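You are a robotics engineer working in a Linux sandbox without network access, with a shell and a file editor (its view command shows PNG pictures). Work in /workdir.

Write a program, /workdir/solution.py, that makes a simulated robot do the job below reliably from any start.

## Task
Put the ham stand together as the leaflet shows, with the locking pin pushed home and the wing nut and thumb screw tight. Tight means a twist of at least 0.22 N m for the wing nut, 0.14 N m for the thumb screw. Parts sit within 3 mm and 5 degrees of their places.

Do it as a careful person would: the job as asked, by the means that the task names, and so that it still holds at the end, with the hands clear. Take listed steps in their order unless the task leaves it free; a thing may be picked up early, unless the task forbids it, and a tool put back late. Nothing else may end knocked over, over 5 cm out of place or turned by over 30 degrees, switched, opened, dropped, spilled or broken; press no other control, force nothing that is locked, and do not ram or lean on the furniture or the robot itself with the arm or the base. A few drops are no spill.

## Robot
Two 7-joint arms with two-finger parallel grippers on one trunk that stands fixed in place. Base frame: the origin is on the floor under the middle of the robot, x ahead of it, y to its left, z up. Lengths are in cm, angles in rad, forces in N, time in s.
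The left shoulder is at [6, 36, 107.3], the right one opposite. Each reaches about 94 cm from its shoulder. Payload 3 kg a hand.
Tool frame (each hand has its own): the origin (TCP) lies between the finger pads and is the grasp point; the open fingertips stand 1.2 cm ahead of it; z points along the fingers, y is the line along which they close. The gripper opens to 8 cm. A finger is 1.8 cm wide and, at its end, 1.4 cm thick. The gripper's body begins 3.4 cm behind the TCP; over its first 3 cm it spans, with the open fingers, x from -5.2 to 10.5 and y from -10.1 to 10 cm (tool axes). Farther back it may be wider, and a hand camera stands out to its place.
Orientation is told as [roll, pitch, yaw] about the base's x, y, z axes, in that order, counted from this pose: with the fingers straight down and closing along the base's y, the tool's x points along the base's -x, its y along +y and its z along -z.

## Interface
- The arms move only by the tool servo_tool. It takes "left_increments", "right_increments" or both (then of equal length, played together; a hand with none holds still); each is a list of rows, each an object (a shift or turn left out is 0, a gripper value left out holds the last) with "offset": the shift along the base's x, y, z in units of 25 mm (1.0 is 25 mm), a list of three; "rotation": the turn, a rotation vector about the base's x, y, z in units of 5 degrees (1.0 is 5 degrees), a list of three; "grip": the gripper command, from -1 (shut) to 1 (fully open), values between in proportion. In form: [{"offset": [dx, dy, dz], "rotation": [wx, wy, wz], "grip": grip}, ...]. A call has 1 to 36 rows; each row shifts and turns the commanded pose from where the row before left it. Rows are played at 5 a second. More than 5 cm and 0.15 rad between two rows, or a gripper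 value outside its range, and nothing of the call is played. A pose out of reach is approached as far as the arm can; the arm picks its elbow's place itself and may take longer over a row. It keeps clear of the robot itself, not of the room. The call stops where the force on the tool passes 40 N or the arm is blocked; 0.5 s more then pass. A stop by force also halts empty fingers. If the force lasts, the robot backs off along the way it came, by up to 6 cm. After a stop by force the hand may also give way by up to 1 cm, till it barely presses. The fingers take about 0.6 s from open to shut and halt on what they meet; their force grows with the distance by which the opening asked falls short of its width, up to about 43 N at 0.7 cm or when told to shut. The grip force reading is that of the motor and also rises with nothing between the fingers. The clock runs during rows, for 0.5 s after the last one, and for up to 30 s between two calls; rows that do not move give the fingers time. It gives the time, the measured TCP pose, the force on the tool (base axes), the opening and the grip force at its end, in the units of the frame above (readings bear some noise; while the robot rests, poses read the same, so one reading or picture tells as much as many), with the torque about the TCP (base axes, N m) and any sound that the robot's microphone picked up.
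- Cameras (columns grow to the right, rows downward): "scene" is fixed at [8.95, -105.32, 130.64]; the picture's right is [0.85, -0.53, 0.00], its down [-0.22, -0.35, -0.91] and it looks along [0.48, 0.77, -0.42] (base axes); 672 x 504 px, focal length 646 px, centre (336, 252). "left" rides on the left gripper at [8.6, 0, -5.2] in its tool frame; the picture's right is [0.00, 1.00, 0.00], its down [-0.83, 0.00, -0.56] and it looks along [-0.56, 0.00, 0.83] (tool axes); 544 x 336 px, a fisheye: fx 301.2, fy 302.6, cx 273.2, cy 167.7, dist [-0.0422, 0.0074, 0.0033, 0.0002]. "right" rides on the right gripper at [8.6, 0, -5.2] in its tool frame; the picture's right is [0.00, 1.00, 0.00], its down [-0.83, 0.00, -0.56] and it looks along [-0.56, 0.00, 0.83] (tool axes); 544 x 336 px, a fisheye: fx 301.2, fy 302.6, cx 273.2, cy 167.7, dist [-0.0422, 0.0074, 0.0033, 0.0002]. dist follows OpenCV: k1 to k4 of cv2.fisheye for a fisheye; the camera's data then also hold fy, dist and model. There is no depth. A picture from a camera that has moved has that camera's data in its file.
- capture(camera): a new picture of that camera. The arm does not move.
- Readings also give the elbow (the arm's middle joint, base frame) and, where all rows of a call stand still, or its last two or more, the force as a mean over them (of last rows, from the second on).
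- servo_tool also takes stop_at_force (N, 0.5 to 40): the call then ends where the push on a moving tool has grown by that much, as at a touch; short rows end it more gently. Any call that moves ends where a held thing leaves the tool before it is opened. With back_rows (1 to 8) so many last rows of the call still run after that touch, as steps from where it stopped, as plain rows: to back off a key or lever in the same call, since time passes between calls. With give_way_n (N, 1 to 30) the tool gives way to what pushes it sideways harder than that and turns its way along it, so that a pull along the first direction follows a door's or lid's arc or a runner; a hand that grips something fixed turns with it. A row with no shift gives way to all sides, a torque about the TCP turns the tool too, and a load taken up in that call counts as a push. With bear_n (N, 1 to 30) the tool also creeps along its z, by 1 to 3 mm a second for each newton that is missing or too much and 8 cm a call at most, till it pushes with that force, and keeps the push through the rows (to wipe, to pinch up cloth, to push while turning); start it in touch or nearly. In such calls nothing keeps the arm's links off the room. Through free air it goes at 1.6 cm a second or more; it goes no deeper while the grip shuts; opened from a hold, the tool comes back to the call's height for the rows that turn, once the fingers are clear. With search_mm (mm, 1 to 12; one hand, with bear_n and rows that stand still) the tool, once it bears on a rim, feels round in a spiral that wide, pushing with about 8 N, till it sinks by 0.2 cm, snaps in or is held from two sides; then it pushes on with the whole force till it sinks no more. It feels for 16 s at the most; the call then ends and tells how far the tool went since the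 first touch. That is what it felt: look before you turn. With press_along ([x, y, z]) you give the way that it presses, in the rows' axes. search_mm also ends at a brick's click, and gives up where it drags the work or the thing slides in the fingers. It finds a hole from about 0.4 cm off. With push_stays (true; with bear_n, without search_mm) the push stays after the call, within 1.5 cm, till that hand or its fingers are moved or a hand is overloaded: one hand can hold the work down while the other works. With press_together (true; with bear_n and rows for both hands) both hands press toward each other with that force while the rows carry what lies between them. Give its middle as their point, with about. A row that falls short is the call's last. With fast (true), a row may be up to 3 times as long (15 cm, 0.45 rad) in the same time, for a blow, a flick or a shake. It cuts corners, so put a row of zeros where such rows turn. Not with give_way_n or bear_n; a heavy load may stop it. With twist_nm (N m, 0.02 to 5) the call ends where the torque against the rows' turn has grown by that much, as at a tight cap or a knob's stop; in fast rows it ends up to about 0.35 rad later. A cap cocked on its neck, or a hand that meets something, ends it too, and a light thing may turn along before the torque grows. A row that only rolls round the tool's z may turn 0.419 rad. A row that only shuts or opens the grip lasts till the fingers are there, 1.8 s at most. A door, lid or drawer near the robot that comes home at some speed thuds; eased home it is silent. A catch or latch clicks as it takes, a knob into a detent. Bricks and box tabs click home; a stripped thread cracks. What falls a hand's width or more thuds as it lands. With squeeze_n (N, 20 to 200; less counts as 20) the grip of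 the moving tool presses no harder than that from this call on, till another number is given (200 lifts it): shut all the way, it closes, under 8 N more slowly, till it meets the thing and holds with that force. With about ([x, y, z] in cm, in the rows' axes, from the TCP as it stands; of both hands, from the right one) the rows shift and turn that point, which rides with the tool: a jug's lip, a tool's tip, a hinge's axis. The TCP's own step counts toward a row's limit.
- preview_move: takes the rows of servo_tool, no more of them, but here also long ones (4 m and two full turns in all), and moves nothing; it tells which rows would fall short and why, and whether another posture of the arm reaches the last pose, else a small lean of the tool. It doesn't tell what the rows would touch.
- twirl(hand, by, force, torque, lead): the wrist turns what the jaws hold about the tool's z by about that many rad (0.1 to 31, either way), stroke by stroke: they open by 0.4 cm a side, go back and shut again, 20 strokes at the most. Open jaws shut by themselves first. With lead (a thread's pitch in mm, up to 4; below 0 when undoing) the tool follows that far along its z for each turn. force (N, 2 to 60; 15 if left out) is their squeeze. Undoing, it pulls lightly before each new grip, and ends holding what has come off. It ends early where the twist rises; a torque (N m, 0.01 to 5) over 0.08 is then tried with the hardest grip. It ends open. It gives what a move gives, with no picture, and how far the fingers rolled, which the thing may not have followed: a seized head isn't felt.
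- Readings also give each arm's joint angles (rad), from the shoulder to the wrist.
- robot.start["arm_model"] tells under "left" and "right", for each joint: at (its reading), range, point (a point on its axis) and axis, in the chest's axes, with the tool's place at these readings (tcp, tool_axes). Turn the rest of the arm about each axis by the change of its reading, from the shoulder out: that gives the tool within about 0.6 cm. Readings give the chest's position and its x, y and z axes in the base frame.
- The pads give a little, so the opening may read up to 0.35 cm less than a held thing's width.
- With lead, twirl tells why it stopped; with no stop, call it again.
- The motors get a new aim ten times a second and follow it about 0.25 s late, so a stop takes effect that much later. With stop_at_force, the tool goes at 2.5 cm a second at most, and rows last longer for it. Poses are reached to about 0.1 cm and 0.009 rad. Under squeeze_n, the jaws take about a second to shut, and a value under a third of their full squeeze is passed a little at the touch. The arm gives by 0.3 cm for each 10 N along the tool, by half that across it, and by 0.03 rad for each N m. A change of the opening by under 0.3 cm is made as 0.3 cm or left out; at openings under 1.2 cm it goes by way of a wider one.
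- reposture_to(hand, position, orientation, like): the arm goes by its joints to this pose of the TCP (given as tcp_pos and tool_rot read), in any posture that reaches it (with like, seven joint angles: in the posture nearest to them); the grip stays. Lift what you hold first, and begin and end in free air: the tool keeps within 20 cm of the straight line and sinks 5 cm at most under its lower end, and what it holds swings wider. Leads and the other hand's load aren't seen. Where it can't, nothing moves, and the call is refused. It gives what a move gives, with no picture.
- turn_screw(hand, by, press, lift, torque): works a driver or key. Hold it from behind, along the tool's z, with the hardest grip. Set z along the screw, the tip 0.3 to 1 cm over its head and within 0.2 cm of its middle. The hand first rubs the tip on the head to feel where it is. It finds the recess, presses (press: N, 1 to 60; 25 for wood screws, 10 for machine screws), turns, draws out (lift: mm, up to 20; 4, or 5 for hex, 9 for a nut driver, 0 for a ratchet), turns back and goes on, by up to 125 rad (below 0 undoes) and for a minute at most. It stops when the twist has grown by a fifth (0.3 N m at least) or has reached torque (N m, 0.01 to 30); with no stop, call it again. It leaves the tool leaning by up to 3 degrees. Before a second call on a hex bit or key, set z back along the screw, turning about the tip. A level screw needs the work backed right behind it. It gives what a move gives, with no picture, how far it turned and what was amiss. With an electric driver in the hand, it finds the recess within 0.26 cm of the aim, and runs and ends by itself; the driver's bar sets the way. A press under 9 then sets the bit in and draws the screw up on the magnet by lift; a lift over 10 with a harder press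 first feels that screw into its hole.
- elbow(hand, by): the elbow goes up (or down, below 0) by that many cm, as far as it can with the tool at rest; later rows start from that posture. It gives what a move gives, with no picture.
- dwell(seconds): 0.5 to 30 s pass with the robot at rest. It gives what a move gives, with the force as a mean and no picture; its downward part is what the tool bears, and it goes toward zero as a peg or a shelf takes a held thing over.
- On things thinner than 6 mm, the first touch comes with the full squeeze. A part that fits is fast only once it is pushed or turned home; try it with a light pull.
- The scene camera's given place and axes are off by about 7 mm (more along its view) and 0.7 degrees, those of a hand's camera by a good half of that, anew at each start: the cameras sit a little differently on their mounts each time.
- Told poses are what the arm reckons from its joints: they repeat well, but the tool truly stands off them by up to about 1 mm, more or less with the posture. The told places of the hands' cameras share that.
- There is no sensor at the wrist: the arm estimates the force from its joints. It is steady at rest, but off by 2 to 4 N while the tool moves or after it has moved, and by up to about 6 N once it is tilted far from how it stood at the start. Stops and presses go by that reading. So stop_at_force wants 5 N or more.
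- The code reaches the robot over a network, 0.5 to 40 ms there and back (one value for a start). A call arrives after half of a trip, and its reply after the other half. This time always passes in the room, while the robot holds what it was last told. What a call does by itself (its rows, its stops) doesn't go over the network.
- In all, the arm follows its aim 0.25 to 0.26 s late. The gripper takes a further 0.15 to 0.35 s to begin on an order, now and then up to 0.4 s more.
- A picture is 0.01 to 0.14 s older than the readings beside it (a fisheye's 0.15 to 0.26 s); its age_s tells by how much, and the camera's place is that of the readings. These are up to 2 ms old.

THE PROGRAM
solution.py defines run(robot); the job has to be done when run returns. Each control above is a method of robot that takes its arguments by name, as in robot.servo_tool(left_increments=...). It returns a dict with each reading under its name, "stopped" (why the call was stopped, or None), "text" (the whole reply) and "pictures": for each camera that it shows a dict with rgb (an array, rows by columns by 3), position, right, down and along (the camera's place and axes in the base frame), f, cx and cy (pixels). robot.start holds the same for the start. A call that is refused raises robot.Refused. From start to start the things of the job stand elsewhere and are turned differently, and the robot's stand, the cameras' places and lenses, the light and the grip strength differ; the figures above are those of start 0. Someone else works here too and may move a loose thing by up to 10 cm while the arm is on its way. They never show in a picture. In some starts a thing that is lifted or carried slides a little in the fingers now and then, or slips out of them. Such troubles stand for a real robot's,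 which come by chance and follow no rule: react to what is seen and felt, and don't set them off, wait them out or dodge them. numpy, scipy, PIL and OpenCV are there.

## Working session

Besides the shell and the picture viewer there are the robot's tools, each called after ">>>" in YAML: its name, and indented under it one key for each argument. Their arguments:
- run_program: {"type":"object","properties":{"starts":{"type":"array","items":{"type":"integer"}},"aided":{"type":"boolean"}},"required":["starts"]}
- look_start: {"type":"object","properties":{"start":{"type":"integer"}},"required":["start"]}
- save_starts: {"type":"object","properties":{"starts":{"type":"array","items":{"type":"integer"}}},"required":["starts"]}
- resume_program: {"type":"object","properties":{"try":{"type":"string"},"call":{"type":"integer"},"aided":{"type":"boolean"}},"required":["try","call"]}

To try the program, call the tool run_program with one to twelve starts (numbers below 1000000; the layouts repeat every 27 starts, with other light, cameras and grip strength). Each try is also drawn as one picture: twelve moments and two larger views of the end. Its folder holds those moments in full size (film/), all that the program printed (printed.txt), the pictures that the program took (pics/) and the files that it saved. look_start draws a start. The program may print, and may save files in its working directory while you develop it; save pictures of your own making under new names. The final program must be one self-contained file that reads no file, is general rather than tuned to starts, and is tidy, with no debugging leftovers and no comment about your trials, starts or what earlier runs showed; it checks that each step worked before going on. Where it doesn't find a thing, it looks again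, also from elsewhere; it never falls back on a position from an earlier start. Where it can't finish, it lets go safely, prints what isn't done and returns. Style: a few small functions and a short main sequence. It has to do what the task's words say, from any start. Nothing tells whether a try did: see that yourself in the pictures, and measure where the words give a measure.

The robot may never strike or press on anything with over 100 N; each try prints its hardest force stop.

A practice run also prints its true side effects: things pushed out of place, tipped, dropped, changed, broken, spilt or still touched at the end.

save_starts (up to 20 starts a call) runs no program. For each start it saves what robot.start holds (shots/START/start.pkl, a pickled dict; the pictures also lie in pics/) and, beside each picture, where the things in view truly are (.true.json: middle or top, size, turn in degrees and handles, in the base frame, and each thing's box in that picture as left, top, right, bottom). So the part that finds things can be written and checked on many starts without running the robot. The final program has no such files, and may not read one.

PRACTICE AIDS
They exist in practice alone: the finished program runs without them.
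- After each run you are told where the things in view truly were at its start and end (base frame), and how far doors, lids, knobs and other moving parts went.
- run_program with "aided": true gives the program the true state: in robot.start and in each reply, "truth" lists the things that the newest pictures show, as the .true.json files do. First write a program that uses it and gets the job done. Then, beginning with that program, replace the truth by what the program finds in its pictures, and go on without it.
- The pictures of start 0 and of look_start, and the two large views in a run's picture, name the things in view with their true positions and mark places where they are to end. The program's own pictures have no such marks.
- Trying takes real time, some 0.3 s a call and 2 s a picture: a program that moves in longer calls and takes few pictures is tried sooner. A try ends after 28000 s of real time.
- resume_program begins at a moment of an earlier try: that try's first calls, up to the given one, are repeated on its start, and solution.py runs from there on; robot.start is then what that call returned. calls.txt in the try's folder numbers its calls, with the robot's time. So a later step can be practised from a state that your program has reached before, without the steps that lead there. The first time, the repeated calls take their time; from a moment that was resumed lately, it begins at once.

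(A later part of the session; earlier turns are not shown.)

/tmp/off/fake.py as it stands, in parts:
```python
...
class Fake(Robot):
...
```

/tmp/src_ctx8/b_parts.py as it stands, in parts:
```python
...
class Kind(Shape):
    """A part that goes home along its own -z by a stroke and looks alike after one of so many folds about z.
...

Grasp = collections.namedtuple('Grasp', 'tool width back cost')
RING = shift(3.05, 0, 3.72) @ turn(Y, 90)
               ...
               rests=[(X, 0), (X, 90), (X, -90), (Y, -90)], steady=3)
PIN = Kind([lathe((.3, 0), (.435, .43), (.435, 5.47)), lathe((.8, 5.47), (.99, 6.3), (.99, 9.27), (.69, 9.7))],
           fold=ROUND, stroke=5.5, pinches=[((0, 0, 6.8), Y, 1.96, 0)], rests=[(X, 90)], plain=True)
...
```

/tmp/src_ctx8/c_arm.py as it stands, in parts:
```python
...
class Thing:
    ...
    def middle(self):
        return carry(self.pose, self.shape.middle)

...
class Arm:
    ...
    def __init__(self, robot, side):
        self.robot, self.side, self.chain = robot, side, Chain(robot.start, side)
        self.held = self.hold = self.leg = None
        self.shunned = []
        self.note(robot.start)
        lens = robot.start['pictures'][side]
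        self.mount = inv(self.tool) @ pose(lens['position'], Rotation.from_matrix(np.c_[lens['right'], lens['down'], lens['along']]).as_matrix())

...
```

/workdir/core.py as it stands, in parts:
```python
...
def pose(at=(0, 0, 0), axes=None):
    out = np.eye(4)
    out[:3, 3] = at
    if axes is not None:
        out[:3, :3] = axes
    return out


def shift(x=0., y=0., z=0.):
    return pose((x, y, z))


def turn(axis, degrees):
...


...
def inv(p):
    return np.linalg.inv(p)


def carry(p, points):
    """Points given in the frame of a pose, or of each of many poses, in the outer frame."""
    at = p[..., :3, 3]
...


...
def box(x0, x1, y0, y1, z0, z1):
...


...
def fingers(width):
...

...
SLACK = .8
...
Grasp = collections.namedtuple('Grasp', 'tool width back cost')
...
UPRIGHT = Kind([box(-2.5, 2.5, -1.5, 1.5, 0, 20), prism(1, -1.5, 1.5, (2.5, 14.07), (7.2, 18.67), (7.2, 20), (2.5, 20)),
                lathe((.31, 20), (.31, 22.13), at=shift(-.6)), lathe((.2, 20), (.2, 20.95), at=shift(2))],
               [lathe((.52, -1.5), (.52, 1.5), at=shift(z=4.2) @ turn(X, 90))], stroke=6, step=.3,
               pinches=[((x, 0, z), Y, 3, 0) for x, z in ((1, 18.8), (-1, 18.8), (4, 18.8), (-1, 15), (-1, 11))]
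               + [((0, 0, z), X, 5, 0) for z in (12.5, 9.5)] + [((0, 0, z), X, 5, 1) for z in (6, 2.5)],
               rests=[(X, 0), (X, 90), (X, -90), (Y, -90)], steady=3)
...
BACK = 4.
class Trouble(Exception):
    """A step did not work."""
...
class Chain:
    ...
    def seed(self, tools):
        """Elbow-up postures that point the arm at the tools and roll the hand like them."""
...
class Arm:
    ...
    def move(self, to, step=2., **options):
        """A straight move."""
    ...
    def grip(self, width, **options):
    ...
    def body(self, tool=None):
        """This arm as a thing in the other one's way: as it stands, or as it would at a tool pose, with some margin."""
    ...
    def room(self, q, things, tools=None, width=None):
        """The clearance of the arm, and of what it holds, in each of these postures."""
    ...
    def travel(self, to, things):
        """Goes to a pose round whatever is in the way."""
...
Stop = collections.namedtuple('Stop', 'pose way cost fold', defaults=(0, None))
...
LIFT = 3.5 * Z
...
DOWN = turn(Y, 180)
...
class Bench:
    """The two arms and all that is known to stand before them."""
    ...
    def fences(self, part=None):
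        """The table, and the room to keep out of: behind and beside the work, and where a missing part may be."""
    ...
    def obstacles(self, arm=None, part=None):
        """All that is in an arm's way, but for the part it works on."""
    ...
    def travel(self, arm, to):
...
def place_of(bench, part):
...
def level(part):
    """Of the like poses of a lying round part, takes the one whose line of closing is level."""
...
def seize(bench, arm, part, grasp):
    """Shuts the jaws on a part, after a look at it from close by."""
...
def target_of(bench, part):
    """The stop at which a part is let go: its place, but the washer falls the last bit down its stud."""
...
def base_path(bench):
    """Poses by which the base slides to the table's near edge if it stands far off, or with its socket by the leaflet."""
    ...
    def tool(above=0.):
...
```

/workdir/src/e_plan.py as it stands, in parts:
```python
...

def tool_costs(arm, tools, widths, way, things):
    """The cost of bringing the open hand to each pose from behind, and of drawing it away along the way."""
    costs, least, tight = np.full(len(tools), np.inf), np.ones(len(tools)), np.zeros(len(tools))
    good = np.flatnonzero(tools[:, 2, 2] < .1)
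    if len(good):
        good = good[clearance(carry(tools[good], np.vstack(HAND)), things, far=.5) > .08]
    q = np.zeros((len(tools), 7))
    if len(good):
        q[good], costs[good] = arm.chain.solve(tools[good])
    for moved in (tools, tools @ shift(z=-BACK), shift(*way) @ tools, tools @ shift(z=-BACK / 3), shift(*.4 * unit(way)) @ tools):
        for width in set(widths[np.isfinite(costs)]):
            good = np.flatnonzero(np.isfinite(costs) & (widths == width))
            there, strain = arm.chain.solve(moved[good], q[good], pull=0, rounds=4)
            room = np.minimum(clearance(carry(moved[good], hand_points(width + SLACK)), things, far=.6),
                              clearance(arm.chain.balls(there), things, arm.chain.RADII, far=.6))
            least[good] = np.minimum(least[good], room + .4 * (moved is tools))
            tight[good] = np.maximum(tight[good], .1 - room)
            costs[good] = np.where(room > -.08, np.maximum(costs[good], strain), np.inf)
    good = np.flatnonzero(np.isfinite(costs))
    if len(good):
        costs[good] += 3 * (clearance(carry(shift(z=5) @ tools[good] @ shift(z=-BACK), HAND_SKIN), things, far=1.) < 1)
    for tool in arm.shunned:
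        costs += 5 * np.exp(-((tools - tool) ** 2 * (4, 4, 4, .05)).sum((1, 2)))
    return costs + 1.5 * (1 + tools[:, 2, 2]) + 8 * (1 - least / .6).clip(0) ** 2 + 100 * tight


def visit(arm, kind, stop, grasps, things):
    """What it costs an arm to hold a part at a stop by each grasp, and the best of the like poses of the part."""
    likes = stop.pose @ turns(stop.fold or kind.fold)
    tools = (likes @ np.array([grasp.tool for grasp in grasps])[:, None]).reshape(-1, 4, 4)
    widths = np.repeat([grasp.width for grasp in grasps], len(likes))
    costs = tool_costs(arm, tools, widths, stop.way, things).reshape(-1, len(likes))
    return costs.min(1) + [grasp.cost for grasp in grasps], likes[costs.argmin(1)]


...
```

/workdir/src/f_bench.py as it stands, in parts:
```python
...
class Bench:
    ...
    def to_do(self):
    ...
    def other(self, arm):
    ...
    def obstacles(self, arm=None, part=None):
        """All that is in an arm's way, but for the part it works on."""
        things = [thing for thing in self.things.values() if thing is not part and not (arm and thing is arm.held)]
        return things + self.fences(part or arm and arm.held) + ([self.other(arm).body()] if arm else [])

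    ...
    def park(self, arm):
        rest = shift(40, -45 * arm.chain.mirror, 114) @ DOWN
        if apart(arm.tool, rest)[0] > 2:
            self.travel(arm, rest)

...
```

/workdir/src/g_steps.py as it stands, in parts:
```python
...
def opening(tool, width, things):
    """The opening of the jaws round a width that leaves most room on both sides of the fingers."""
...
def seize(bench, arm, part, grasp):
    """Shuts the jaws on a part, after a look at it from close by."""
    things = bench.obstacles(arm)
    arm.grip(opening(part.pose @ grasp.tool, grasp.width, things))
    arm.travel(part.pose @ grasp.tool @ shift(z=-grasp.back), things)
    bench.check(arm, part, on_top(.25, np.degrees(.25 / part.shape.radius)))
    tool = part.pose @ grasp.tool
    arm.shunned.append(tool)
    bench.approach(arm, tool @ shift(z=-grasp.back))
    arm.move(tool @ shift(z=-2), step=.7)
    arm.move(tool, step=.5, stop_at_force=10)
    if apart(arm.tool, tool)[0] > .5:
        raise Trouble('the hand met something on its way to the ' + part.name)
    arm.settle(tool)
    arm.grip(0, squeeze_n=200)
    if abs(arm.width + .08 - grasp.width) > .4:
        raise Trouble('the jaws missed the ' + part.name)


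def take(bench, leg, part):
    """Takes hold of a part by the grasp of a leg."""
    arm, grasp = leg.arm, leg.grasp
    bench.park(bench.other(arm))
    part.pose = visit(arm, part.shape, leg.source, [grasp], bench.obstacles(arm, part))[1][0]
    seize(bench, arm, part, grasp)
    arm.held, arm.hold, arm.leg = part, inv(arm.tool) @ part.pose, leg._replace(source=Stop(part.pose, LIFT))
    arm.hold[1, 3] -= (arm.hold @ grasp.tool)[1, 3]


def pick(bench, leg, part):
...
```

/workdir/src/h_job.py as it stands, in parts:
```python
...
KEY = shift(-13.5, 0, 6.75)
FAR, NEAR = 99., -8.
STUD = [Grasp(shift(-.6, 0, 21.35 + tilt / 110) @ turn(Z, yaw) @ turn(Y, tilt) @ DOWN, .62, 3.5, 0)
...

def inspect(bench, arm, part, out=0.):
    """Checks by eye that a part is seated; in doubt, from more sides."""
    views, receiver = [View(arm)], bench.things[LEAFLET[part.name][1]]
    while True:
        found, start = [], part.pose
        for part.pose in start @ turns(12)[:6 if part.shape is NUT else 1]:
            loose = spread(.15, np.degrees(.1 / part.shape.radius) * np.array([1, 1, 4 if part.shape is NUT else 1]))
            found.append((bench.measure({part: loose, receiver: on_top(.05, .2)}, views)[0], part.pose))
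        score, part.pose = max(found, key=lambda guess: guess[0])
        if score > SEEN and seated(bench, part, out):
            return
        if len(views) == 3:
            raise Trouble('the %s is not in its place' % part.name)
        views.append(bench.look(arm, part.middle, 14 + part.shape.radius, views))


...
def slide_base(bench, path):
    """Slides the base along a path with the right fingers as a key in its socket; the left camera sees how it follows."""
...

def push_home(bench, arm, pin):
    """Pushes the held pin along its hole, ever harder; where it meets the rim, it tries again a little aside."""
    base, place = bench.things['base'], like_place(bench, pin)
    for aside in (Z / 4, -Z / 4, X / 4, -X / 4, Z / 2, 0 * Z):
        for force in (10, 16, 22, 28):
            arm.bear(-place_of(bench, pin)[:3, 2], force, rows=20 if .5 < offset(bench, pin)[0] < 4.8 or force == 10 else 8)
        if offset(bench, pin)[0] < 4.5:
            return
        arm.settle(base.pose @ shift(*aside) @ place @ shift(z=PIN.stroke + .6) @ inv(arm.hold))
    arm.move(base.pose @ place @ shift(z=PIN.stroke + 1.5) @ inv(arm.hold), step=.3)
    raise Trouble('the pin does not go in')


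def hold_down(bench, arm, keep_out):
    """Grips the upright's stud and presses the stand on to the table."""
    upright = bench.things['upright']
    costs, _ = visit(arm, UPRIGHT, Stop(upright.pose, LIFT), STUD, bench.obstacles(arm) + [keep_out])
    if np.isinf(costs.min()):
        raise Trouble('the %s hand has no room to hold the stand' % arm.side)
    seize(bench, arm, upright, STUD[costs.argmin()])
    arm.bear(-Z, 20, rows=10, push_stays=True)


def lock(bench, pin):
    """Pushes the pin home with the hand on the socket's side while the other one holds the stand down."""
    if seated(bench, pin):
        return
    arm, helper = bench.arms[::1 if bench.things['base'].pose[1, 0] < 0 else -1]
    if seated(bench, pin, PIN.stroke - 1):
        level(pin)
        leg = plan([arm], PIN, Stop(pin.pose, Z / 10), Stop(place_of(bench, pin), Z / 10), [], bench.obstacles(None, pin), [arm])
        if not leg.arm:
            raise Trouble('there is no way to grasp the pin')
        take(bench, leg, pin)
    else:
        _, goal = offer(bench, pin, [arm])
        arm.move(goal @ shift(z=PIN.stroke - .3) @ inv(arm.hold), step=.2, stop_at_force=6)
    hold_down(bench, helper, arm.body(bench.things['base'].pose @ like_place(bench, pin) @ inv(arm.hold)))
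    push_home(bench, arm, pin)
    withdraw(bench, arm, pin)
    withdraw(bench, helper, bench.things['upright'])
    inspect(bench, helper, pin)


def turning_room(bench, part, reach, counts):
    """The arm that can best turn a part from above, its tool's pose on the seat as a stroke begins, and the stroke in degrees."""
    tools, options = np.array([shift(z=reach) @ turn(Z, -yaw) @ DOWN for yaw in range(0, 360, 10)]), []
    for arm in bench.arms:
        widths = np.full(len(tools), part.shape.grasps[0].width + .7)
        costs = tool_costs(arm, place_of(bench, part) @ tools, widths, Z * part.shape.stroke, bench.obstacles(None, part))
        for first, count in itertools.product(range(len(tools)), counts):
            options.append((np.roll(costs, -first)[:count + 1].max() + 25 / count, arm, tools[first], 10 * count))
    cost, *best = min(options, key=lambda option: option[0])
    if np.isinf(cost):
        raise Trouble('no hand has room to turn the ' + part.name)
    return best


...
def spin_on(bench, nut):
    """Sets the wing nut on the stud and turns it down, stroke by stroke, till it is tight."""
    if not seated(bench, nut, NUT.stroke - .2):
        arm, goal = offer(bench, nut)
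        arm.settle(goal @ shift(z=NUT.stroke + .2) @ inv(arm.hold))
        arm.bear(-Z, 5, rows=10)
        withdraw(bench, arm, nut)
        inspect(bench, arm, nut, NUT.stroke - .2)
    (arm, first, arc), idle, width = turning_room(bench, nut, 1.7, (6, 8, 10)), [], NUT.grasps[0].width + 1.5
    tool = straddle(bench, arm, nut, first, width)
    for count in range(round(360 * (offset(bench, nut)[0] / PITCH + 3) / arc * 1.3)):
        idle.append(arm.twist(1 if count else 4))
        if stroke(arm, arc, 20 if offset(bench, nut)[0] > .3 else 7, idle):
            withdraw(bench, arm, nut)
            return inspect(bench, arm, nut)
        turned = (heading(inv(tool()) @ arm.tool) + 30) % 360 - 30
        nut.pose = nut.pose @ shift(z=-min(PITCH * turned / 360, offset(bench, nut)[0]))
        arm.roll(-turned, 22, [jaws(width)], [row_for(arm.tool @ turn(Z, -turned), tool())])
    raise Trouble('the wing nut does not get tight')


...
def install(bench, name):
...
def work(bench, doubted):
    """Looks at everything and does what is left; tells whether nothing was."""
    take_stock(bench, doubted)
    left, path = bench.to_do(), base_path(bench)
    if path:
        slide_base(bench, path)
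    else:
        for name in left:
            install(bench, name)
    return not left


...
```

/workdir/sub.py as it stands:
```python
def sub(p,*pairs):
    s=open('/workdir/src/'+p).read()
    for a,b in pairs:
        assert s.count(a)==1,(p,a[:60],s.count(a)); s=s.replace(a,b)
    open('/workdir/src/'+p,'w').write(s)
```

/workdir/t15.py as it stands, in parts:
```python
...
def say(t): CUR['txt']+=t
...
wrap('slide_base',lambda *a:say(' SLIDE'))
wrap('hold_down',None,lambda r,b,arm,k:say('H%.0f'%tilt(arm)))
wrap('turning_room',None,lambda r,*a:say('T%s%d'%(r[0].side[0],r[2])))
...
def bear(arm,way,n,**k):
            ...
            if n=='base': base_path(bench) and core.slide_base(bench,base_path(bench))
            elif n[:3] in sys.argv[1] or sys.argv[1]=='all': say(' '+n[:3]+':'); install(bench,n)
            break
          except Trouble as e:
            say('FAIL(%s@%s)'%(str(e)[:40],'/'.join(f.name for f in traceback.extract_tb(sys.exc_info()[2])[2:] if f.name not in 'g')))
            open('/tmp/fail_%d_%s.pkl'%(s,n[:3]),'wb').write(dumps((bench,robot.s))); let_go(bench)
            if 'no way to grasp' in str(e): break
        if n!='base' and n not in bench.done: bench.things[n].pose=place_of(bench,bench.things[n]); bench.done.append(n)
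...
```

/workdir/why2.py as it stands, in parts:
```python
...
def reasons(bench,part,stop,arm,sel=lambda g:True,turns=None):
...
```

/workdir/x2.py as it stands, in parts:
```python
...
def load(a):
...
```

```bash
cd /workdir; export OMP_NUM_THREADS=1; cat > v3.py <<'E'
from x2 import *
def props():
    tips=np.vstack([carry(f,np.vstack(FINGER)) for f in fingers(0)]); out=[]
    for az,tilt,roll,x in itertools.product(range(0,181,15),range(15,76,15),range(0,360,30),(-13.5,-11,-16)):
        R=turn(Z,az)@turn(Y,tilt)@turn(Z,roll)@DOWN
        p=carry(R,tips); t=p[abs(tips[:,2]-1.25)<.01]; c=t[t[:,1]<t[:,1].min()+.05].mean(0)
        out.append((shift(*np.array((x,3.125+.3,max(4.6,3.3+c[2]-p[:,2].min())))-c)@R,az,tilt,roll,x))
    return out
P=props(); print(len(P))
for s in range(27):
    robot=Fake(s); b=Bench(robot); seed(b,s); b.fences(); p=base_path(b)
    if p: b.things['base'].pose=p[-1]
    for n in list(LEAFLET)[:5]: b.things[n].pose=place_of(b,b.things[n])
    base=b.things['base']; pin=b.things['pin']; arm,h=b.arms[::1 if base.pose[1,0]<0 else -1]
    c,l=visit(arm,PIN,target_of(b,pin),PIN.grasps,b.obstacles(None,pin)); k=c.argmin(); tool=l[k]@PIN.grasps[k].tool
    things=b.obstacles(None,pin)+[arm.body(tool),arm.body(shift(*target_of(b,pin).way)@tool)]
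    cs=tool_costs(h,base.pose@np.array([p[0] for p in P]),np.full(len(P),-.7),base.pose[:3,1],things)
    print(s,'pin %.1f'%c[k],np.isfinite(cs).sum(),[(round(float(cs[j]),1),*P[j][1:]) for j in np.argsort(cs)[:3]],flush=True)
E
python v3.py
```

```text
2340
0 pin 2.4 14 [(2.3, 45, 45, 180, -13.5), (3.6, 30, 45, 330, -11), (3.7, 45, 45, 180, -11)]
1 pin 1.0 3 [(3.3, 30, 45, 0, -11), (8.1, 15, 45, 0, -11), (22.8, 30, 45, 0, -13.5)]
2 pin 18.2 115 [(1.1, 90, 45, 30, -11), (1.2, 60, 30, 210, -11), (1.2, 105, 60, 0, -13.5)]
3 pin 1.3 1 [(27.7, 0, 45, 210, -11), (inf, 180, 75, 240, -13.5), (inf, 180, 75, 240, -11)]
4 pin 21.2 122 [(1.2, 120, 60, 0, -13.5), (1.2, 120, 60, 0, -11), (1.3, 105, 60, 0, -16)]
5 pin 1.6 10 [(5.3, 30, 45, 180, -11), (5.3, 30, 45, 0, -11), (8.2, 15, 45, 330, -11)]
6 pin 3.3 0 [(inf, 0, 15, 0, -13.5), (inf, 0, 15, 0, -11), (inf, 0, 15, 0, -16)]
7 pin 1.2 7 [(5.5, 30, 45, 0, -11), (6.1, 30, 45, 180, -11), (11.6, 30, 45, 0, -13.5)]
8 pin 1.8 0 [(inf, 0, 15, 0, -13.5), (inf, 0, 15, 0, -11), (inf, 0, 15, 0, -16)]
9 pin 1.6 6 [(12.5, 30, 45, 0, -11), (14.0, 30, 45, 180, -11), (21.0, 15, 45, 210, -11)]
10 pin 1.9 0 [(inf, 0, 15, 0, -13.5), (inf, 0, 15, 0, -11), (inf, 0, 15, 0, -16)]
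11 pin 3.3 2 [(21.0, 15, 45, 210, -11), (27.3, 30, 45, 180, -11), (inf, 180, 75, 240, -13.5)]
12 pin 1.7 0 [(inf, 0, 15, 0, -13.5), (inf, 0, 15, 0, -11), (inf, 0, 15, 0, -16)]
13 pin 2.4 4 [(3.3, 45, 30, 240, -11), (6.2, 45, 30, 60, -11), (21.0, 15, 45, 210, -11)]
14 pin 0.9 17 [(0.9, 30, 45, 0, -11), (0.9, 45, 45, 330, -11), (1.1, 30, 60, 330, -11)]
15 pin 1.0 4 [(6.3, 30, 45, 180, -13.5), (6.4, 30, 45, 0, -13.5), (13.0, 15, 45, 0, -11)]
16 pin 1.7 0 [(inf, 0, 15, 0, -13.5), (inf, 0, 15, 0, -11), (inf, 0, 15, 0, -16)]
17 pin 2.1 7 [(6.7, 45, 30, 240, -11), (7.5, 45, 30, 60, -11), (9.8, 15, 45, 330, -11)]
18 pin 3.0 38 [(0.9, 90, 30, 330, -13.5), (1.0, 60, 45, 60, -11), (1.1, 60, 45, 60, -13.5)]
19 pin 3.3 0 [(inf, 0, 15, 0, -13.5), (inf, 0, 15, 0, -11), (inf, 0, 15, 0, -16)]
20 pin 0.7 18 [(0.6, 30, 45, 0, -11), (0.8, 45, 45, 330, -11), (1.3, 15, 45, 0, -11)]
21 pin 2.0 0 [(inf, 0, 15, 0, -13.5), (inf, 0, 15, 0, -11), (inf, 0, 15, 0, -16)]
22 pin 18.2 120 [(1.2, 120, 60, 0, -13.5), (1.2, 120, 60, 0, -11), (1.3, 105, 60, 0, -16)]
23 pin 1.9 1 [(26.6, 15, 60, 330, -11), (inf, 180, 75, 240, -13.5), (inf, 180, 75, 240, -11)]
24 pin 1.9 50 [(0.8, 90, 30, 150, -13.5), (0.8, 90, 30, 330, -13.5), (0.8, 45, 45, 330, -11)]
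25 pin 18.2 54 [(0.6, 45, 30, 180, -11), (1.1, 45, 30, 240, -11), (1.2, 75, 45, 30, -11)]
26 pin 0.8 1 [(20.0, 15, 45, 0, -11), (inf, 180, 75, 240, -13.5), (inf, 180, 75, 240, -11)]
```

```bash
cd /workdir; export OMP_NUM_THREADS=1; cat > v3.py <<'E'
from x2 import *
for s in (2,25,0):
    robot=Fake(s); b=Bench(robot); seed(b,s); b.fences(); p=base_path(b)
    if p: b.things['base'].pose=p[-1]
    for n in list(LEAFLET)[:5]: b.things[n].pose=place_of(b,b.things[n])
    base=b.things['base']; pin=b.things['pin']; arm,h=b.arms[::1 if base.pose[1,0]<0 else -1]
    print(s); reasons(b,pin,target_of(b,pin),arm); print('src'); level(pin); reasons(b,pin,Stop(pin.pose,LIFT),arm)
E
python v3.py
```

```text
2
    ('y', -0.5, -0.4, -0.7) [0.3 0.  7. ] ['bas-0.0']
    ('y', -0.5, -0.0, -0.9) [0.8 0.  7.3] ['f3w0.0']
    ('y', -0.5, -0.4, -0.8) [-0.3  0.   7. ] ['bas-0.0']
    ('y', -0.7, -0.4, -0.6) [0.5 0.  7.3] ['bas-0.1']
    ('y', -0.3, -0.5, -0.8) [0.9 0.  7. ] ['upr*-0.5']
    ('y', -0.7, -0.0, -0.7) [-0.7  0.   7.5] ['upr-0.8']
    ('y', -1.0, -0.0, -0.3) [-0.1  0.   7.2] ['IK']
    ('y', -0.9, -0.0, -0.5) [-0.2  0.   7.1] ['IKb']
    ('y', -0.9, -0.3, -0.4) [-0.5  0.   7.6] ['IK']
    ('y', -1.0, 0.0, -0.0) [0.  0.  7.2] ['IK', 'f0-0.2']
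src
    ('y', 0.9, 0.0, -0.5) [-0.2  0.   7.1] []
    ('y', 0.7, 0.0, -0.7) [-0.3  0.   7.1] []
    ('y', 0.5, 0.0, -0.9) [0.3 0.  7. ] []
    ('y', 0.3, 0.0, -1.0) [0.4 0.  6.9] []
    ('y', -0.0, 0.5, -0.9) [0.9 0.  6.8] []
    ('y', -0.0, 0.0, -1.0) [0.4 0.  6.8] []
    ('y', -0.3, 0.0, -1.0) [0.4 0.  6.7] []
    ('y', 0.3, 0.5, -0.8) [0.9 0.  7. ] ['boa-0.1']
    ('y', 0.3, -0.5, -0.8) [0.9 0.  7. ] ['boa-0.1']
    ('y', 0.5, 0.4, -0.7) [-0.8  0.   7.3] ['sec*0.1', 'boa-0.5']
25
    ('y', -0.5, -0.4, -0.7) [0.6 0.  7.2] ['upr*0.0']
    ('y', -0.5, -0.0, -0.9) [0.8 0.  7.3] ['f3w0.0']
    ('y', -0.5, -0.4, -0.8) [-0.6  0.   7.1] ['upr*0.0']
    ('y', -0.7, -0.4, -0.6) [0.5 0.  7.3] ['bas-0.1']
    ('y', -0.9, -0.3, -0.4) [-0.2  0.   7.1] ['bas-0.2']
    ('y', -0.3, -0.5, -0.8) [0.9 0.  7. ] ['upr*-0.5']
    ('y', -0.7, -0.0, -0.7) [-0.7  0.   7.5] ['upr-0.8']
    ('y', -1.0, -0.0, -0.3) [-0.1  0.   7.2] ['IK']
    ('y', -0.9, -0.0, -0.5) [-0.2  0.   7.1] ['IKb']
    ('y', -1.0, 0.0, -0.0) [0.  0.  7.2] ['IK', 'f0-0.2']
src
    ('y', 0.9, 0.0, -0.5) [-0.2  0.   7.1] []
    ('y', 0.7, 0.0, -0.7) [-0.5  0.   7.3] []
    ('y', 0.5, 0.0, -0.9) [0.3 0.  7. ] []
    ('y', 0.3, 0.0, -1.0) [0.4 0.  6.9] []
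    ('y', -0.0, 0.5, -0.9) [0.9 0.  6.8] []
    ('y', -0.0, 0.0, -1.0) [0.4 0.  6.8] []
    ('y', 0.0, -0.5, -0.9) [0.9 0.  6.8] []
    ('y', -0.3, 0.0, -1.0) [0.4 0.  6.7] []
    ('y', -0.5, 0.0, -0.9) [0.6 0.  6.5] []
    ('y', 0.3, 0.5, -0.8) [0.9 0.  7. ] ['boa-0.1']
0
    ('y', 1.0, 0.1, -0.3) [-0.1  0.   7.2] []
    ('y', 0.8, 0.3, -0.4) [-0.5  0.   7.6] []
    ('y', 0.9, 0.1, -0.5) [-0.2  0.   7.1] []
    ('y', 0.7, 0.4, -0.6) [0.7 0.  7.5] []
    ('y', 0.5, 0.5, -0.7) [0.6 0.  7.2] []
    ('y', 0.5, 0.0, -0.9) [0.3 0.  7. ] []
    ('y', 0.5, 0.5, -0.8) [-0.3  0.   7. ] ['bas-0.0']
    ('y', 0.2, 0.5, -0.8) [-0.9  0.   7. ] ['upr-0.1']
    ('y', 0.3, -0.5, -0.8) [0.9 0.  7. ] ['upr-0.3']
    ('y', 1.0, 0.2, -0.2) [-0.2  0.   7.7] ['f0-0.6']
src
    ('y', 0.5, 0.0, -0.9) [0.3 0.  7. ] []
    ('y', 0.3, 0.0, -1.0) [0.4 0.  6.9] []
    ('y', -0.0, 0.5, -0.9) [0.9 0.  6.8] []
    ('y', -0.0, 0.0, -1.0) [0.4 0.  6.8] []
    ('y', 0.0, -0.5, -0.9) [0.9 0.  6.8] []
    ('y', -0.3, 0.0, -1.0) [0.4 0.  6.7] []
    ('y', -0.5, 0.0, -0.9) [0.6 0.  6.5] []
    ('y', 0.3, 0.5, -0.8) [0.9 0.  7. ] ['boa-0.1']
    ('y', 0.3, -0.5, -0.8) [0.9 0.  7. ] ['boa-0.1']
    ('y', -0.3, -0.5, -0.8) [0.9 0.  6.6] ['boa-0.1', 'col*-0.0']
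```

```bash
cd /workdir; export OMP_NUM_THREADS=1; cat > /tmp/p2.py <<'E'
from sub import sub
s=open('src/h_job.py').read()
def cut(a,b,new):
    global s
    i=s.index(a); j=s.index(b,i); s=s[:i]+new+s[j:]
cut('FAR, NEAR','\n\n\ndef inspect','''FAR, NEAR = 99., -8.6
STUD = [Grasp(shift(-.6, 0, 21.35 + abs(tilt) / 110) @ turn(Z, yaw) @ turn(Y, tilt) @ DOWN, .62, 3.5, abs(tilt) / 10)
        for yaw in range(0, 360, 30) for tilt in (-15, 0, 15)]
PROPS = [Grasp(shift(0, 3.2 - carry(lean, box(-.9, .9, -1.4, 1.4, 0, 1.25))[:, 1].min(), 5.2) @ lean, 0, 3.5, 0)
         for yaw in range(45, 121, 15) for tilt in (30, 45, 60) for roll in (0, 180)
         for lean in [turn(Z, yaw) @ turn(Y, tilt) @ turn(Z, roll) @ DOWN]]''')
cut('def hold_down','def lock','''def brace(bench, arm, keep_out):
    """Holds the stand against the pin's push: down by the upright's stud, or else with shut fingers behind the socket."""
    upright, things = bench.things['upright'], bench.obstacles(arm) + [keep_out]
    costs, _ = visit(arm, UPRIGHT, Stop(upright.pose, LIFT), STUD, things)
    if costs.min() < 30:
        seize(bench, arm, upright, STUD[costs.argmin()])
        return arm.bear(-Z, 20, rows=10, push_stays=True)
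    tools = bench.things['base'].pose @ shift(-13.5) @ np.array([prop.tool for prop in PROPS])
    costs = tool_costs(arm, shift(*.3 * upright.pose[:3, 1]) @ tools, np.full(len(tools), -SLACK), LIFT / 2, things)
    if np.isinf(costs.min()):
        raise Trouble('the %s hand has no room to hold the stand' % arm.side)
    arm.grip(0)
    bench.travel(arm, tools[costs.argmin()] @ shift(z=-BACK))
    arm.move(tools[costs.argmin()], step=.3, stop_at_force=7)


''')
s=s.replace('hold_down(bench, helper','brace(bench, helper').replace('(6, 8, 10)','(4, 5, 6, 8, 10)')
s=s.replace('''PROPS = [Grasp(shift(0, 3.2 - carry(lean, box(-.9, .9, -1.4, 1.4, 0, 1.25))[:, 1].min(), 5.2) @ lean, 0, 3.5, 0)
         for yaw in range(45, 121, 15) for tilt in (30, 45, 60) for roll in (0, 180)
         for lean in [turn(Z, yaw) @ turn(Y, tilt) @ turn(Z, roll) @ DOWN]]''','''LEANS = [turn(Z, yaw) @ turn(Y, tilt) @ turn(Z, roll) @ DOWN for yaw in range(45, 121, 15) for tilt in (30, 45, 60) for roll in (0, 180)]
PROPS = np.array([shift(-13.5, 3.2 - carry(lean, box(-.9, .9, -1.4, 1.4, 0, 1.25))[:, 1].min(), 6) @ lean for lean in LEANS])''')
s=s.replace("@ shift(-13.5) @ np.array([prop.tool for prop in PROPS])","@ PROPS")
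open('src/h_job.py','w').write(s)
E
PYTHONPATH=. python /tmp/p2.py; python build.py; sed -i "s/wrap('hold_down',None,lambda r,b,arm,k:say('H%.0f'%tilt(arm)))/wrap('brace',None,lambda r,b,arm,k:say('H%.0f%s'%(tilt(arm),'p'*(arm.width<.1))))/" t15.py
(python t15.py all 2 4 12 19 > /tmp/o1.txt 2>&1 & python t15.py all 22 25 0 23 > /tmp/o2.txt 2>&1; wait); cat /tmp/o1.txt /tmp/o2.txt; python x2.py 12_upr upright sl tl sr | cut -c1-150
```

```text
2 77s  SLIDE fir:r15 sec:l30 spi:l1 dis:l1 upr:l15 pin:r30H30 col:l30FAIL(the left arm has no room@stand_in/offer/hover/align/approach) col:l30FAIL(the left arm has no room@stand_in/offer/hover/align/approach) was:r0 win:r25(17)r22Tr50 thu:r0Tr200
4 56s  SLIDE fir:l0 sec:l0 spi:l0 dis:l1 upr:l15 pin:r30(7)H30 col:l15 was:r1 win:l28(12)Tr50 thu:r1Tr200
12 82s  fir:l14(11)r15 sec:l15r0 spi:r15 dis:l15r0 upr:FAIL(there is no way to grasp the upright and@stand_in/offer/fetch/make_room) pin:l29H0 col:l30 was:r1 win:l2(7)l22Tr80 thu:r15Tr200
19 89s  fir:l15(8)r0 sec:l15r0 spi:r15 dis:l15r0 upr:FAIL(there is no way to grasp the upright and@stand_in/offer/fetch/make_room) pin:l30(8)FAIL(the right arm finds no place to look fro@lock/offer/hover/align/look) pin:l0l30(7)FAIL(the right arm finds no place to look fro@lock/offer/hover/align/look) col:l30 was:l30(11) win:l13l22FAIL(no hand has room to turn the wing nut@spin_on/turning_room) win:FAIL(no hand has room to turn the wing nut@spin_on/turning_room) thu:r15FAIL(no hand has room to turn the thumb screw@drive_in/turning_room) thu:FAIL(no hand has room to turn the thumb screw@drive_in/turning_room)
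22 61s  SLIDE fir:l0 sec:l0 spi:l0 dis:l1 upr:l15 pin:r30H30 col:l15 was:r0 win:l13l7Tr50 thu:r0Tr200
25 48s  SLIDE fir:r0 sec:l15 spi:l1 dis:r0 upr:l45 pin:r30H45 col:r0 was:r1 win:r43(8)Tr60 thu:r0Tr200
0 44s  fir:l15 sec:l0r0 spi:r1 dis:l0 upr:l0 pin:l30(10)H0 col:l0 was:r0 win:l28(8)Tr80 thu:l0Tr200
23 44s  fir:l15r0 sec:l15r30 spi:r15 dis:l15r0 upr:lFAIL(the left arm cannot reach@stand_in/offer/fetch/pick/take/seize/travel) upr:lFAIL(the left arm cannot reach@stand_in/offer/fetch/pick/take/seize/travel) pin:l30H0 col:l15 was:r0 win:l15Tr80 thu:r15Tr200
[84.9 34.5 81.4] [0. 0. 1.] local [-12.6   8.4   1.4] [74.3 -6.8 81. ] [np.float64(-1.0), np.float64(1.0)]
  src left 
  src right 
  tgt left -y-90:3 -y-75:2 -y-60:1 -y-45:1 -y-30:1 +y-90:3 +y-75:2 +y-60:1 +y-45:1 +y-30:1 +y-15:1 +x60:3 +x75:3 +x90:4
  tgt right -y-30:2 -y-15:0 -y0:0 -y15:0 -y30:1 -y45:1 -y60:1 +y-30:3 +y-15:1 +y0:1 +y15:1 +y30:1 +y45:1 +y60:1
65 stops
sl
    ('y', -0.0, -0.0, -1.0) [ 1.   0.  19.2] ['IKb']
    ('y', 0.0, 0.3, -1.0) [ 1.1  0.  19.2] ['IK']
    ('y', 0.0, 0.5, -0.9) [ 1.2  0.  19.1] ['IK']
    ('y', 0.0, 0.7, -0.7) [ 1.5  0.  19.3] ['IK']
    ('y', -0.0, -1.0, 0.0) [ 0.6  0.  18.8] ['IK']
    ('y', -0.0, -1.0, -0.3) [ 0.6  0.  18.9] ['IK']
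    ('y', -0.0, -0.9, -0.5) [ 0.7  0.  19. ] ['IK']
    ('y', -0.0, -0.7, -0.7) [ 0.7  0.  19.1] ['IK']
    ('y', -0.0, -0.5, -0.9) [ 0.8  0.  19.1] ['IK']
    ('y', -0.0, -0.3, -1.0) [ 0.9  0.  19.2] ['IKb']
tl
    ('y', 0.0, -1.0, 0.0) [ 0.6  0.  18.8] []
    ('y', 0.0, -1.0, -0.3) [ 0.6  0.  18.9] []
    ('y', 0.0, -0.9, -0.5) [ 0.7  0.  19. ] []
    ('y', 0.0, -0.7, -0.7) [ 0.7  0.  19.1] []
    ('y', 0.0, -0.5, -0.9) [ 0.8  0.  19.1] []
    ('y', 0.0, -0.3, -1.0) [-1.1  0.  19.2] []
    ('y', 0.0, -1.0, 0.3) [ 0.1  0.  18.6] []
    ('x', 0.9, 0.0, -0.5) [ 0.  -0.3 12.7] []
    ('x', 1.0, 0.0, -0.3) [ 0.  -0.4 12.6] []
    ('x', 1.0, 0.0, -0.0) [ 0.  -0.4 12.5] []
sr
    ('y', -0.0, -0.0, -1.0) [ 1.   0.  19.2] ['IK']
    ('y', 0.0, 0.3, -1.0) [ 1.1  0.  19.2] ['IK']
    ('y', 0.0, 0.5, -0.9) [ 1.2  0.  19.1] ['IK']
    ('y', 0.0, 0.7, -0.7) [ 1.5  0.  19.3] ['IK']
    ('y', -0.0, -1.0, 0.0) [ 0.6  0.  18.8] ['IK']
    ('y', -0.0, -1.0, -0.3) [ 0.6  0.  18.9] ['IK']
    ('y', -0.0, -0.9, -0.5) [ 0.7  0.  19. ] ['IK']
    ('y', -0.0, -0.7, -0.7) [ 0.7  0.  19.1] ['IK']
    ('y', -0.0, -0.5, -0.9) [ 0.8  0.  19.1] ['IK']
    ('y', -0.0, -0.3, -1.0) [ 0.9  0.  19.2] ['IK']
```

```bash
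cd /workdir; export OMP_NUM_THREADS=1; cat > v3.py <<'E'
from x2 import *
for f in ('12_upr','19_upr'):
    b=load(f); p=b.things['upright']; print(f); reasons(b,p,Stop(p.pose,LIFT),b.arms[0],lambda g:abs(g.tool[0,1])>.9)
b=load('2_col'); p=b.things['collar']; print(b.arms[0].tool.round(2),b.arms[0].joints.round(2)); reasons(b,p,target_of(b,p),b.arms[0])
a=b.arms[0]; print([(o.name,a.room(a.joints[None],[o])[0].round(1)) for o in b.obstacles(a)])
E
python v3.py | cut -c1-250
```

```text
12_upr
    ('x', 0.9, -0.0, -0.5) [ 0.  -0.3 12.7] ['IK']
    ('x', 1.0, -0.0, -0.3) [ 0.  -0.4 12.6] ['IK']
    ('x', 1.0, -0.0, -0.0) [ 0.  -0.4 12.5] ['IK']
    ('x', -1.0, 0.0, 0.3) [ 0.   0.4 12.4] ['IK']
    ('x', -1.0, 0.0, 0.0) [ 0.   0.4 12.5] ['IK']
    ('x', -1.0, 0.0, -0.3) [ 0.   0.4 12.6] ['IK']
    ('x', -0.9, 0.0, -0.5) [ 0.   0.3 12.7] ['IK']
    ('x', -0.9, 0.0, 0.5) [ 0.   0.3 12.3] ['IK']
    ('x', 1.0, -0.0, 0.3) [ 0.  -0.4 12.4] ['IK', 'col-0.0']
    ('x', 0.9, -0.0, 0.5) [ 0.  -0.3 12.3] ['IK', 'col0.0']
19_upr
    ('x', 0.9, 0.0, -0.5) [ 0.  -0.3 12.7] ['IK']
    ('x', 1.0, 0.0, -0.3) [ 0.  -0.4 12.6] ['IK']
    ('x', 1.0, 0.0, -0.0) [ 0.  -0.4 12.5] ['IK']
    ('x', 1.0, 0.0, 0.3) [ 0.  -0.9  9.3] ['IK']
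    ('x', -1.0, -0.0, 0.3) [ 0.   0.4 12.4] ['IK']
    ('x', -1.0, -0.0, 0.0) [ 0.   0.4 12.5] ['IK']
    ('x', -1.0, -0.0, -0.3) [ 0.   0.4 12.6] ['IK']
    ('x', -0.9, -0.0, -0.5) [ 0.   0.3 12.7] ['IK']
    ('x', -0.9, -0.0, 0.5) [ 0.   0.3 12.3] ['IK']
    ('x', 0.9, 0.0, 0.5) [ 0.  -0.6  9.2] ['IK', 'boa-0.0']
[[ -0.87   0.     0.5   57.7 ]
 [ -0.     1.    -0.   -24.5 ]
 [ -0.5   -0.    -0.87 111.4 ]
 [  0.     0.     0.     1.  ]] [ 1.22  0.68 -0.43  1.16 -0.17  1.03  0.99]
    ('x', 0.9, 0.0, 0.5) [3.  0.3 6.5] []
    ('x', 1.0, 0.0, 0.3) [3.  0.7 6.5] []
    ('x', 1.0, 0.0, 0.0) [3.  0.4 6.7] []
    ('x', 1.0, 0.0, -0.3) [3.  0.4 6.8] []
    ('x', 0.9, 0.0, -0.5) [3.  0.3 6.9] []
    ('x', 0.7, 0.0, -0.7) [3.  0.3 7. ] []
    ('x', 0.5, 0.0, -0.9) [3.  0.2 7. ] []
    ('x', 0.3, 0.0, -1.0) [3.  0.1 7.1] []
    ('x', 0.0, 0.0, -1.0) [3.  0.  7.1] ['IK']
    ('x', -0.3, -0.0, -1.0) [ 3.  -0.1  7.1] ['IK']
[('base', np.float64(3.0)), ('spike', np.float64(3.0)), ('thumb screw', np.float64(3.0)), ('first block', np.float64(3.0)), ('wing nut', np.float64(3.0)), ('washer', np.float64(3.0)), ('pin', np.float64(3.0)), ('second block', np.float64(3.0)), ('boa
```

```bash
cd /workdir; export OMP_NUM_THREADS=1; cat > v3.py <<'E'
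from x2 import *
b=load('2_col'); p=b.things['collar']
a=b.arms[0]; print([(o.name,float(r.round(1))) for o in b.obstacles(a) for r in a.room(a.joints[None],[o]) if r<3]); print(p.pose.round(2),place_of(b,p).round(2),b.arms[1].tool[:3,3])
b=load('21_win'); p=b.things['wing nut']
a=b.arms[0]; print(a.tool.round(2),[(o.name,float(r.round(1))) for o in b.obstacles(a) for r in a.room(a.joints[None],[o]) if r<3])
b=load('3_win'); p=b.things['wing nut']
for a in b.arms: reasons(b,p,Stop(p.pose,LIFT),a)
E
python v3.py | cut -c1-250
```

```text
[('upright', 1.2), ('right arm', -0.4)]
[[  0.    -1.    -0.    57.9 ]
 [  1.     0.     0.   -27.55]
 [ -0.    -0.     1.   104.35]
 [  0.     0.     0.     1.  ]] [[ -0.    -1.     0.    57.9 ]
 [  1.    -0.     0.   -27.55]
 [  0.     0.     1.   101.02]
 [  0.     0.     0.     1.  ]] [ 40. -45. 114.]Traceback (most recent call last):
  File "/workdir/v3.py", line 4, in <module>
    b=load('21_win'); p=b.things['wing nut']
  File "/workdir/x2.py", line 5, in load
    robot=Fake(int(a.split('_')[0])); bench,robot.s=loads(open('/tmp/fail_%s.pkl'%a,'rb').read(),robot); return bench
                                                    ~~~~~^^^^^^^^^^^^^^^^^^^^^^^^^^^^^^^^^^^^^^^^^^^^^^
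  File "/workdir/harness.py", line 27, in loads
    u=pickle.Unpickler(io.BytesIO(b)); u.persistent_load=lambda k:robot if k=='robot' else SHAPES[k]; return u.load()
                                                                                                             ~~~~~~^^
TypeError: Stop.__new__() takes from 3 to 5 positional arguments but 6 were given
```

```bash
cd /workdir; export OMP_NUM_THREADS=1; cat > /tmp/p3.py <<'E'
from sub import sub
sub('f_bench.py',("shift(40, -45 * arm.chain.mirror, 114)","shift(36, -52 * arm.chain.mirror, 116)"))
sub('b_parts.py',("Grasp = collections.namedtuple('Grasp', 'tool width back cost')","Grasp = collections.namedtuple('Grasp', 'tool width back cost skew', defaults=(0,))"),
("PIN = Kind(","""UPRIGHT.grasps += [Grasp(grasp.tool @ turn(X, skew), 3.1, grasp.back, grasp.cost + 5, skew)
                   for grasp in UPRIGHT.grasps if grasp.tool[2, 2] < -.99 for skew in (-7, 7)]
PIN = Kind("""))
sub('g_steps.py',("    arm.hold[1, 3] -= (arm.hold @ grasp.tool)[1, 3]\n","    arm.hold[1, 3] -= (arm.hold @ grasp.tool)[1, 3]\n    arm.hold = turn(X, grasp.skew) @ arm.hold\n"))
sub('h_job.py',("FAR, NEAR = 99., -8.6","FAR, NEAR = 76.5, -8.6"))
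E
PYTHONPATH=. python /tmp/p3.py; python build.py
(python t15.py all 2 12 19  > /tmp/o1.txt 2>&1 & (python t15.py all 23; python t15.py win 3 21;python t15.py thu 8 14 26 ) > /tmp/o2.txt 2>&1; wait); cat /tmp/o1.txt /tmp/o2.txt; cat > v3.py <<'E'
from x2 import *
b=load('21_win'); p=b.things['wing nut']
a=b.arms[0]; print(a.tool.round(2),[(o.name,float(r.round(1))) for o in b.obstacles(a) for r in a.room(a.joints[None],[o]) if r<3])
b=load('3_win'); p=b.things['wing nut']
for a in b.arms: reasons(b,p,Stop(p.pose,LIFT),a)
E
python v3.py | cut -c1-250
```

```text
2 67s  SLIDE fir:r15 sec:l30 spi:l1 dis:l1 upr:l15 pin:r30H30 col:l30 was:r0 win:r25(17)r22Tr50 thu:r0Tr200
12 64s  fir:l14(11)r15 sec:l15r0 spi:r15 dis:l15r0 upr:l7(14)r0 pin:l29H0 col:l30 was:r1 win:l2(7)l22Tr80 thu:r15Tr200
19 66s  SLIDE fir:l45(8) sec:l15r0 spi:r30 dis:l0 upr:l7(11) pin:l30H0 col:l15 was:l0 win:l13(8)l22Tr80 thu:l15Tr200
23 40s  fir:l15r0 sec:l15r30 spi:r15 dis:l15r0 upr:lFAIL(the left arm cannot reach@stand_in/offer/fetch/pick/take/seize/travel) upr:lFAIL(the left arm cannot reach@stand_in/offer/fetch/pick/take/seize/travel) pin:l30H0 col:l15 was:r0 win:l15Tr80 thu:r15Tr200
3 111s  win:FAIL(there is no way to grasp the wing nut an@spin_on/offer/fetch/make_room)
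21 25s  win:lFAIL(the left arm has no room@spin_on/offer/fetch/pick/take/seize/approach) win:lFAIL(the left arm has no room@spin_on/offer/fetch/pick/take/seize/approach)
8 4s  thu:l23Tr200
14 14s  thu:l31(17)r39Tr200
26 3s  thu:r53Tr200
[[ 0.99 -0.12  0.11 85.7 ]
 [-0.12 -0.99  0.   32.87]
 [ 0.11 -0.02 -0.99 85.17]
 [ 0.    0.    0.    1.  ]] [('board', 2.4), ('wing nut', 2.3), ('fence', -0.4)]
    ('z', 0.3, -0.1, -1.0) [0.6 0.9 1. ] ['boa-0.1']
    ('z', 0.5, 0.0, -0.9) [0.  0.9 0.8] ['boa-0.1', 'f0-0.0']
    ('z', 0.7, 0.1, -0.7) [-0.2  0.9  0.8] ['boa-0.0', 'f0-0.2']
    ('z', -0.3, -0.2, -0.9) [-0.3 -0.7  1. ] ['boa-0.3', 'f0-0.0']
    ('z', -0.0, -0.1, -1.0) [-0.5 -0.8  0.8] ['boa-0.4']
    ('x', 0.2, 0.2, -0.9) [-0.2 -0.9  1.6] ['boa-0.1', 'f0-0.4']
    ('x', 0.3, -0.0, -0.9) [-0.2 -0.9  1.4] ['boa-0.1', 'f0-0.4']
    ('z', -0.7, -0.3, -0.7) [1.3 0.2 1. ] ['boa-0.5', 'f0-0.0']
    ('z', -0.2, 0.3, -0.9) [-0.5 -1.2  1.2] ['boa-0.7']
    ('z', 0.1, 0.4, -0.9) [-0.2 -1.3  1.3] ['boa-0.6', 'f00.1']
    ('z', 0.3, -0.1, -1.0) [0.6 0.9 1. ] ['boa-0.1']
    ('z', 0.5, 0.0, -0.9) [0.  0.9 0.8] ['boa-0.1', 'f0-0.0']
    ('z', -0.3, -0.2, -0.9) [-0.3 -0.7  1. ] ['boa-0.3', 'f0-0.0']
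    ('z', -0.0, -0.1, -1.0) [-0.5 -0.8  0.8] ['boa-0.4']
    ('x', 0.2, 0.2, -0.9) [-0.2 -0.9  1.6] ['boa-0.1', 'f0-0.4']
    ('x', 0.3, -0.0, -0.9) [-0.2 -0.9  1.4] ['boa-0.1', 'f0-0.4']
    ('z', -0.2, 0.3, -0.9) [-0.5 -1.2  1.2] ['boa-0.7']
    ('z', 0.1, 0.4, -0.9) [-0.2 -1.3  1.3] ['boa-0.6', 'f00.1']
    ('z', -0.5, -0.2, -0.8) [-0.3 -0.3  1. ] ['boa-0.2', 'f0-0.4']
    ('z', 0.3, 0.5, -0.8) [-0.  -1.3  1.3] ['boa-0.7', 'f0-0.1']
```

```bash
cd /workdir; export OMP_NUM_THREADS=1; cat > /tmp/p4.py <<'E'
from sub import sub
sub('e_plan.py',
('''def tool_costs(arm, tools, widths, way, things):
    """The cost of bringing the open hand to each pose from behind, and of drawing it away along the way."""
''','''def tool_costs(arm, tools, widths, way, things, backs=BACK):
    """The cost of bringing the open hand to each pose from so far behind, and of drawing it away along the way."""
    widths, behind = np.broadcast_to(widths, len(tools)), tools.copy()
    behind[:, :3, 3] -= np.reshape(backs, (-1, 1)) * tools[:, :3, 2]
'''),
("for moved in (tools, tools @ shift(z=-BACK), shift","for moved in (tools, behind, shift"),
("shift(z=5) @ tools[good] @ shift(z=-BACK)","shift(z=5) @ behind[good]"),
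('''    widths = np.repeat([grasp.width for grasp in grasps], len(likes))
    costs = tool_costs(arm, tools, widths, stop.way, things)''','''    widths, backs = np.repeat([(grasp.width, grasp.back + .5) for grasp in grasps], len(likes), axis=0).T
    costs = tool_costs(arm, tools, widths, stop.way, things, backs)'''))
sub('c_arm.py',("self.held = self.hold = self.leg = None","self.aim = self.held = self.hold = self.leg = None"))
sub('f_bench.py',("self.fences(part or arm and arm.held)","self.fences(part or arm and arm.aim)"))
sub('g_steps.py',('''    things = bench.obstacles(arm)
    arm.grip(opening(''','''    arm.aim = part
    arm.shunned.append(part.pose @ grasp.tool)
    things = bench.obstacles(arm)
    arm.grip(opening('''),("    arm.shunned.append(tool)\n",""))
sub('h_job.py',("np.full(len(tools), -SLACK)","-SLACK"),
('''        widths = np.full(len(tools), part.shape.grasps[0].width + .7)
        costs = tool_costs(arm, place_of(bench, part) @ tools, widths,''','''        costs = tool_costs(arm, place_of(bench, part) @ tools, part.shape.grasps[0].width + .7,'''),
('''def push_home(''','''def cornered(bench, part):
    """Whether a small part lies so close before the board that the jaws can hardly take it, and the board can still give way."""
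    board = bench.things['board'].pose
    x, y, _ = carry(inv(board), part.middle)
    if part.shape.radius > 3 or abs(x) > 21 or y > -12.5 or (inv(bench.first[0]) @ board)[1, 3] > 1:
        return False
    level(part)
    return all(visit(arm, part.shape, Stop(part.pose, LIFT), part.shape.grasps, bench.obstacles(None, part))[0].min() > 7 for arm in bench.arms)


def shove_board(bench):
    """Pushes the board back a little with both open fingers on its front edge."""
    board = bench.things['board'].pose
    tools = np.array([board @ shift(x, -14, 1.65) @ turn(Z, yaw) @ DOWN for x in range(-4, 4) for yaw in (90, -90)])
    costs = [tool_costs(arm, tools, 8 - SLACK, LIFT, bench.obstacles()) + abs(carry(inv(board), tools[:, :3, 3])[:, 0] + 1) for arm in bench.arms]
    side, best = np.unravel_index(np.argmin(costs), np.shape(costs))
    arm, tool = bench.arms[side], tools[best]
    bench.park(bench.other(arm))
    arm.grip(8)
    bench.travel(arm, shift(*LIFT) @ tool)
    if not arm.move(tool, step=.5, stop_at_force=8):
        arm.move(shift(*2.8 * board[:3, 1]) @ tool, step=.1, stop_at_force=20)
    arm.move(shift(*LIFT - .3 * board[:3, 1]) @ arm.tool, step=.7)


def push_home('''),
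('''    if path:
        slide_base(bench, path)
    else:
        for name in left:
            install(bench, name)
    return not left''','''    if path:
        return slide_base(bench, path)
    for name in left:
        if cornered(bench, bench.things[name]):
            return shove_board(bench)
        install(bench, name)
    return not left'''))
s=open('t15.py').read()
s=s.replace("say(' '+n[:3]+':'); install(bench,n)","""
                say(' '+n[:3]+':')
                if cornered(bench,bench.things[n]):
                    say('SHOVE'); shove_board(bench); B=bench.things['board']
                    for t in [B]+[bench.things[m] for m in bench.to_do() if bench.things[m].middle[2]>82]: t.pose=shift(2.2)@t.pose
                install(bench,n)""")
open('t15.py','w').write(s)
E
PYTHONPATH=. python /tmp/p4.py; python build.py
(python t15.py all 23 21 14 > /tmp/o1.txt 2>&1 & (python t15.py win 3 2 18;python t15.py thu 8 10 26; python t15.py upr 12 19 23 6 ) > /tmp/o2.txt 2>&1; wait); cat /tmp/o1.txt /tmp/o2.txt
```

```text
23 47s  fir:l15r0 sec:l45(8)r0 spi:r15 dis:l15r0 upr:l7(11)FAIL(the left arm cannot reach@stand_in/offer/hover/travel/travel) upr:r0 pin:l30H0 col:l15 was:r0 win:l15Tr80 thu:r15Tr200
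21 39s  fir:l30(8) sec:l0r0 spi:r15 dis:l1 upr:l0 pin:l30H0 col:l16 was:r0 win:l6(10)Tr80 thu:r1Tr200
14 59s  fir:r15 sec:r30 spi:r1 dis:r0 upr:l15 pin:l30H0 col:r15 was:r0 win:r3(11)r22Tr80 thu:SHOVEr53Tr200
3 37s  win:SHOVEr15(12)r7Tr80
2 42s  SLIDE win:SHOVEr25(12)l22Tr50
18 41s  win:SHOVEr11(11)l7Tr80
8 3s  thu:l23Tr200
10 13s  thu:r19(17)r9Tr200
26 3s  thu:r53Tr200
12 9s  upr:l7(14)r0
19 7s  SLIDE upr:l7(11)
23 9s  upr:l7(11)FAIL(the left arm cannot reach@stand_in/offer/hover/travel/travel) upr:r0
6 18s  upr:l31l15(8)l30
```

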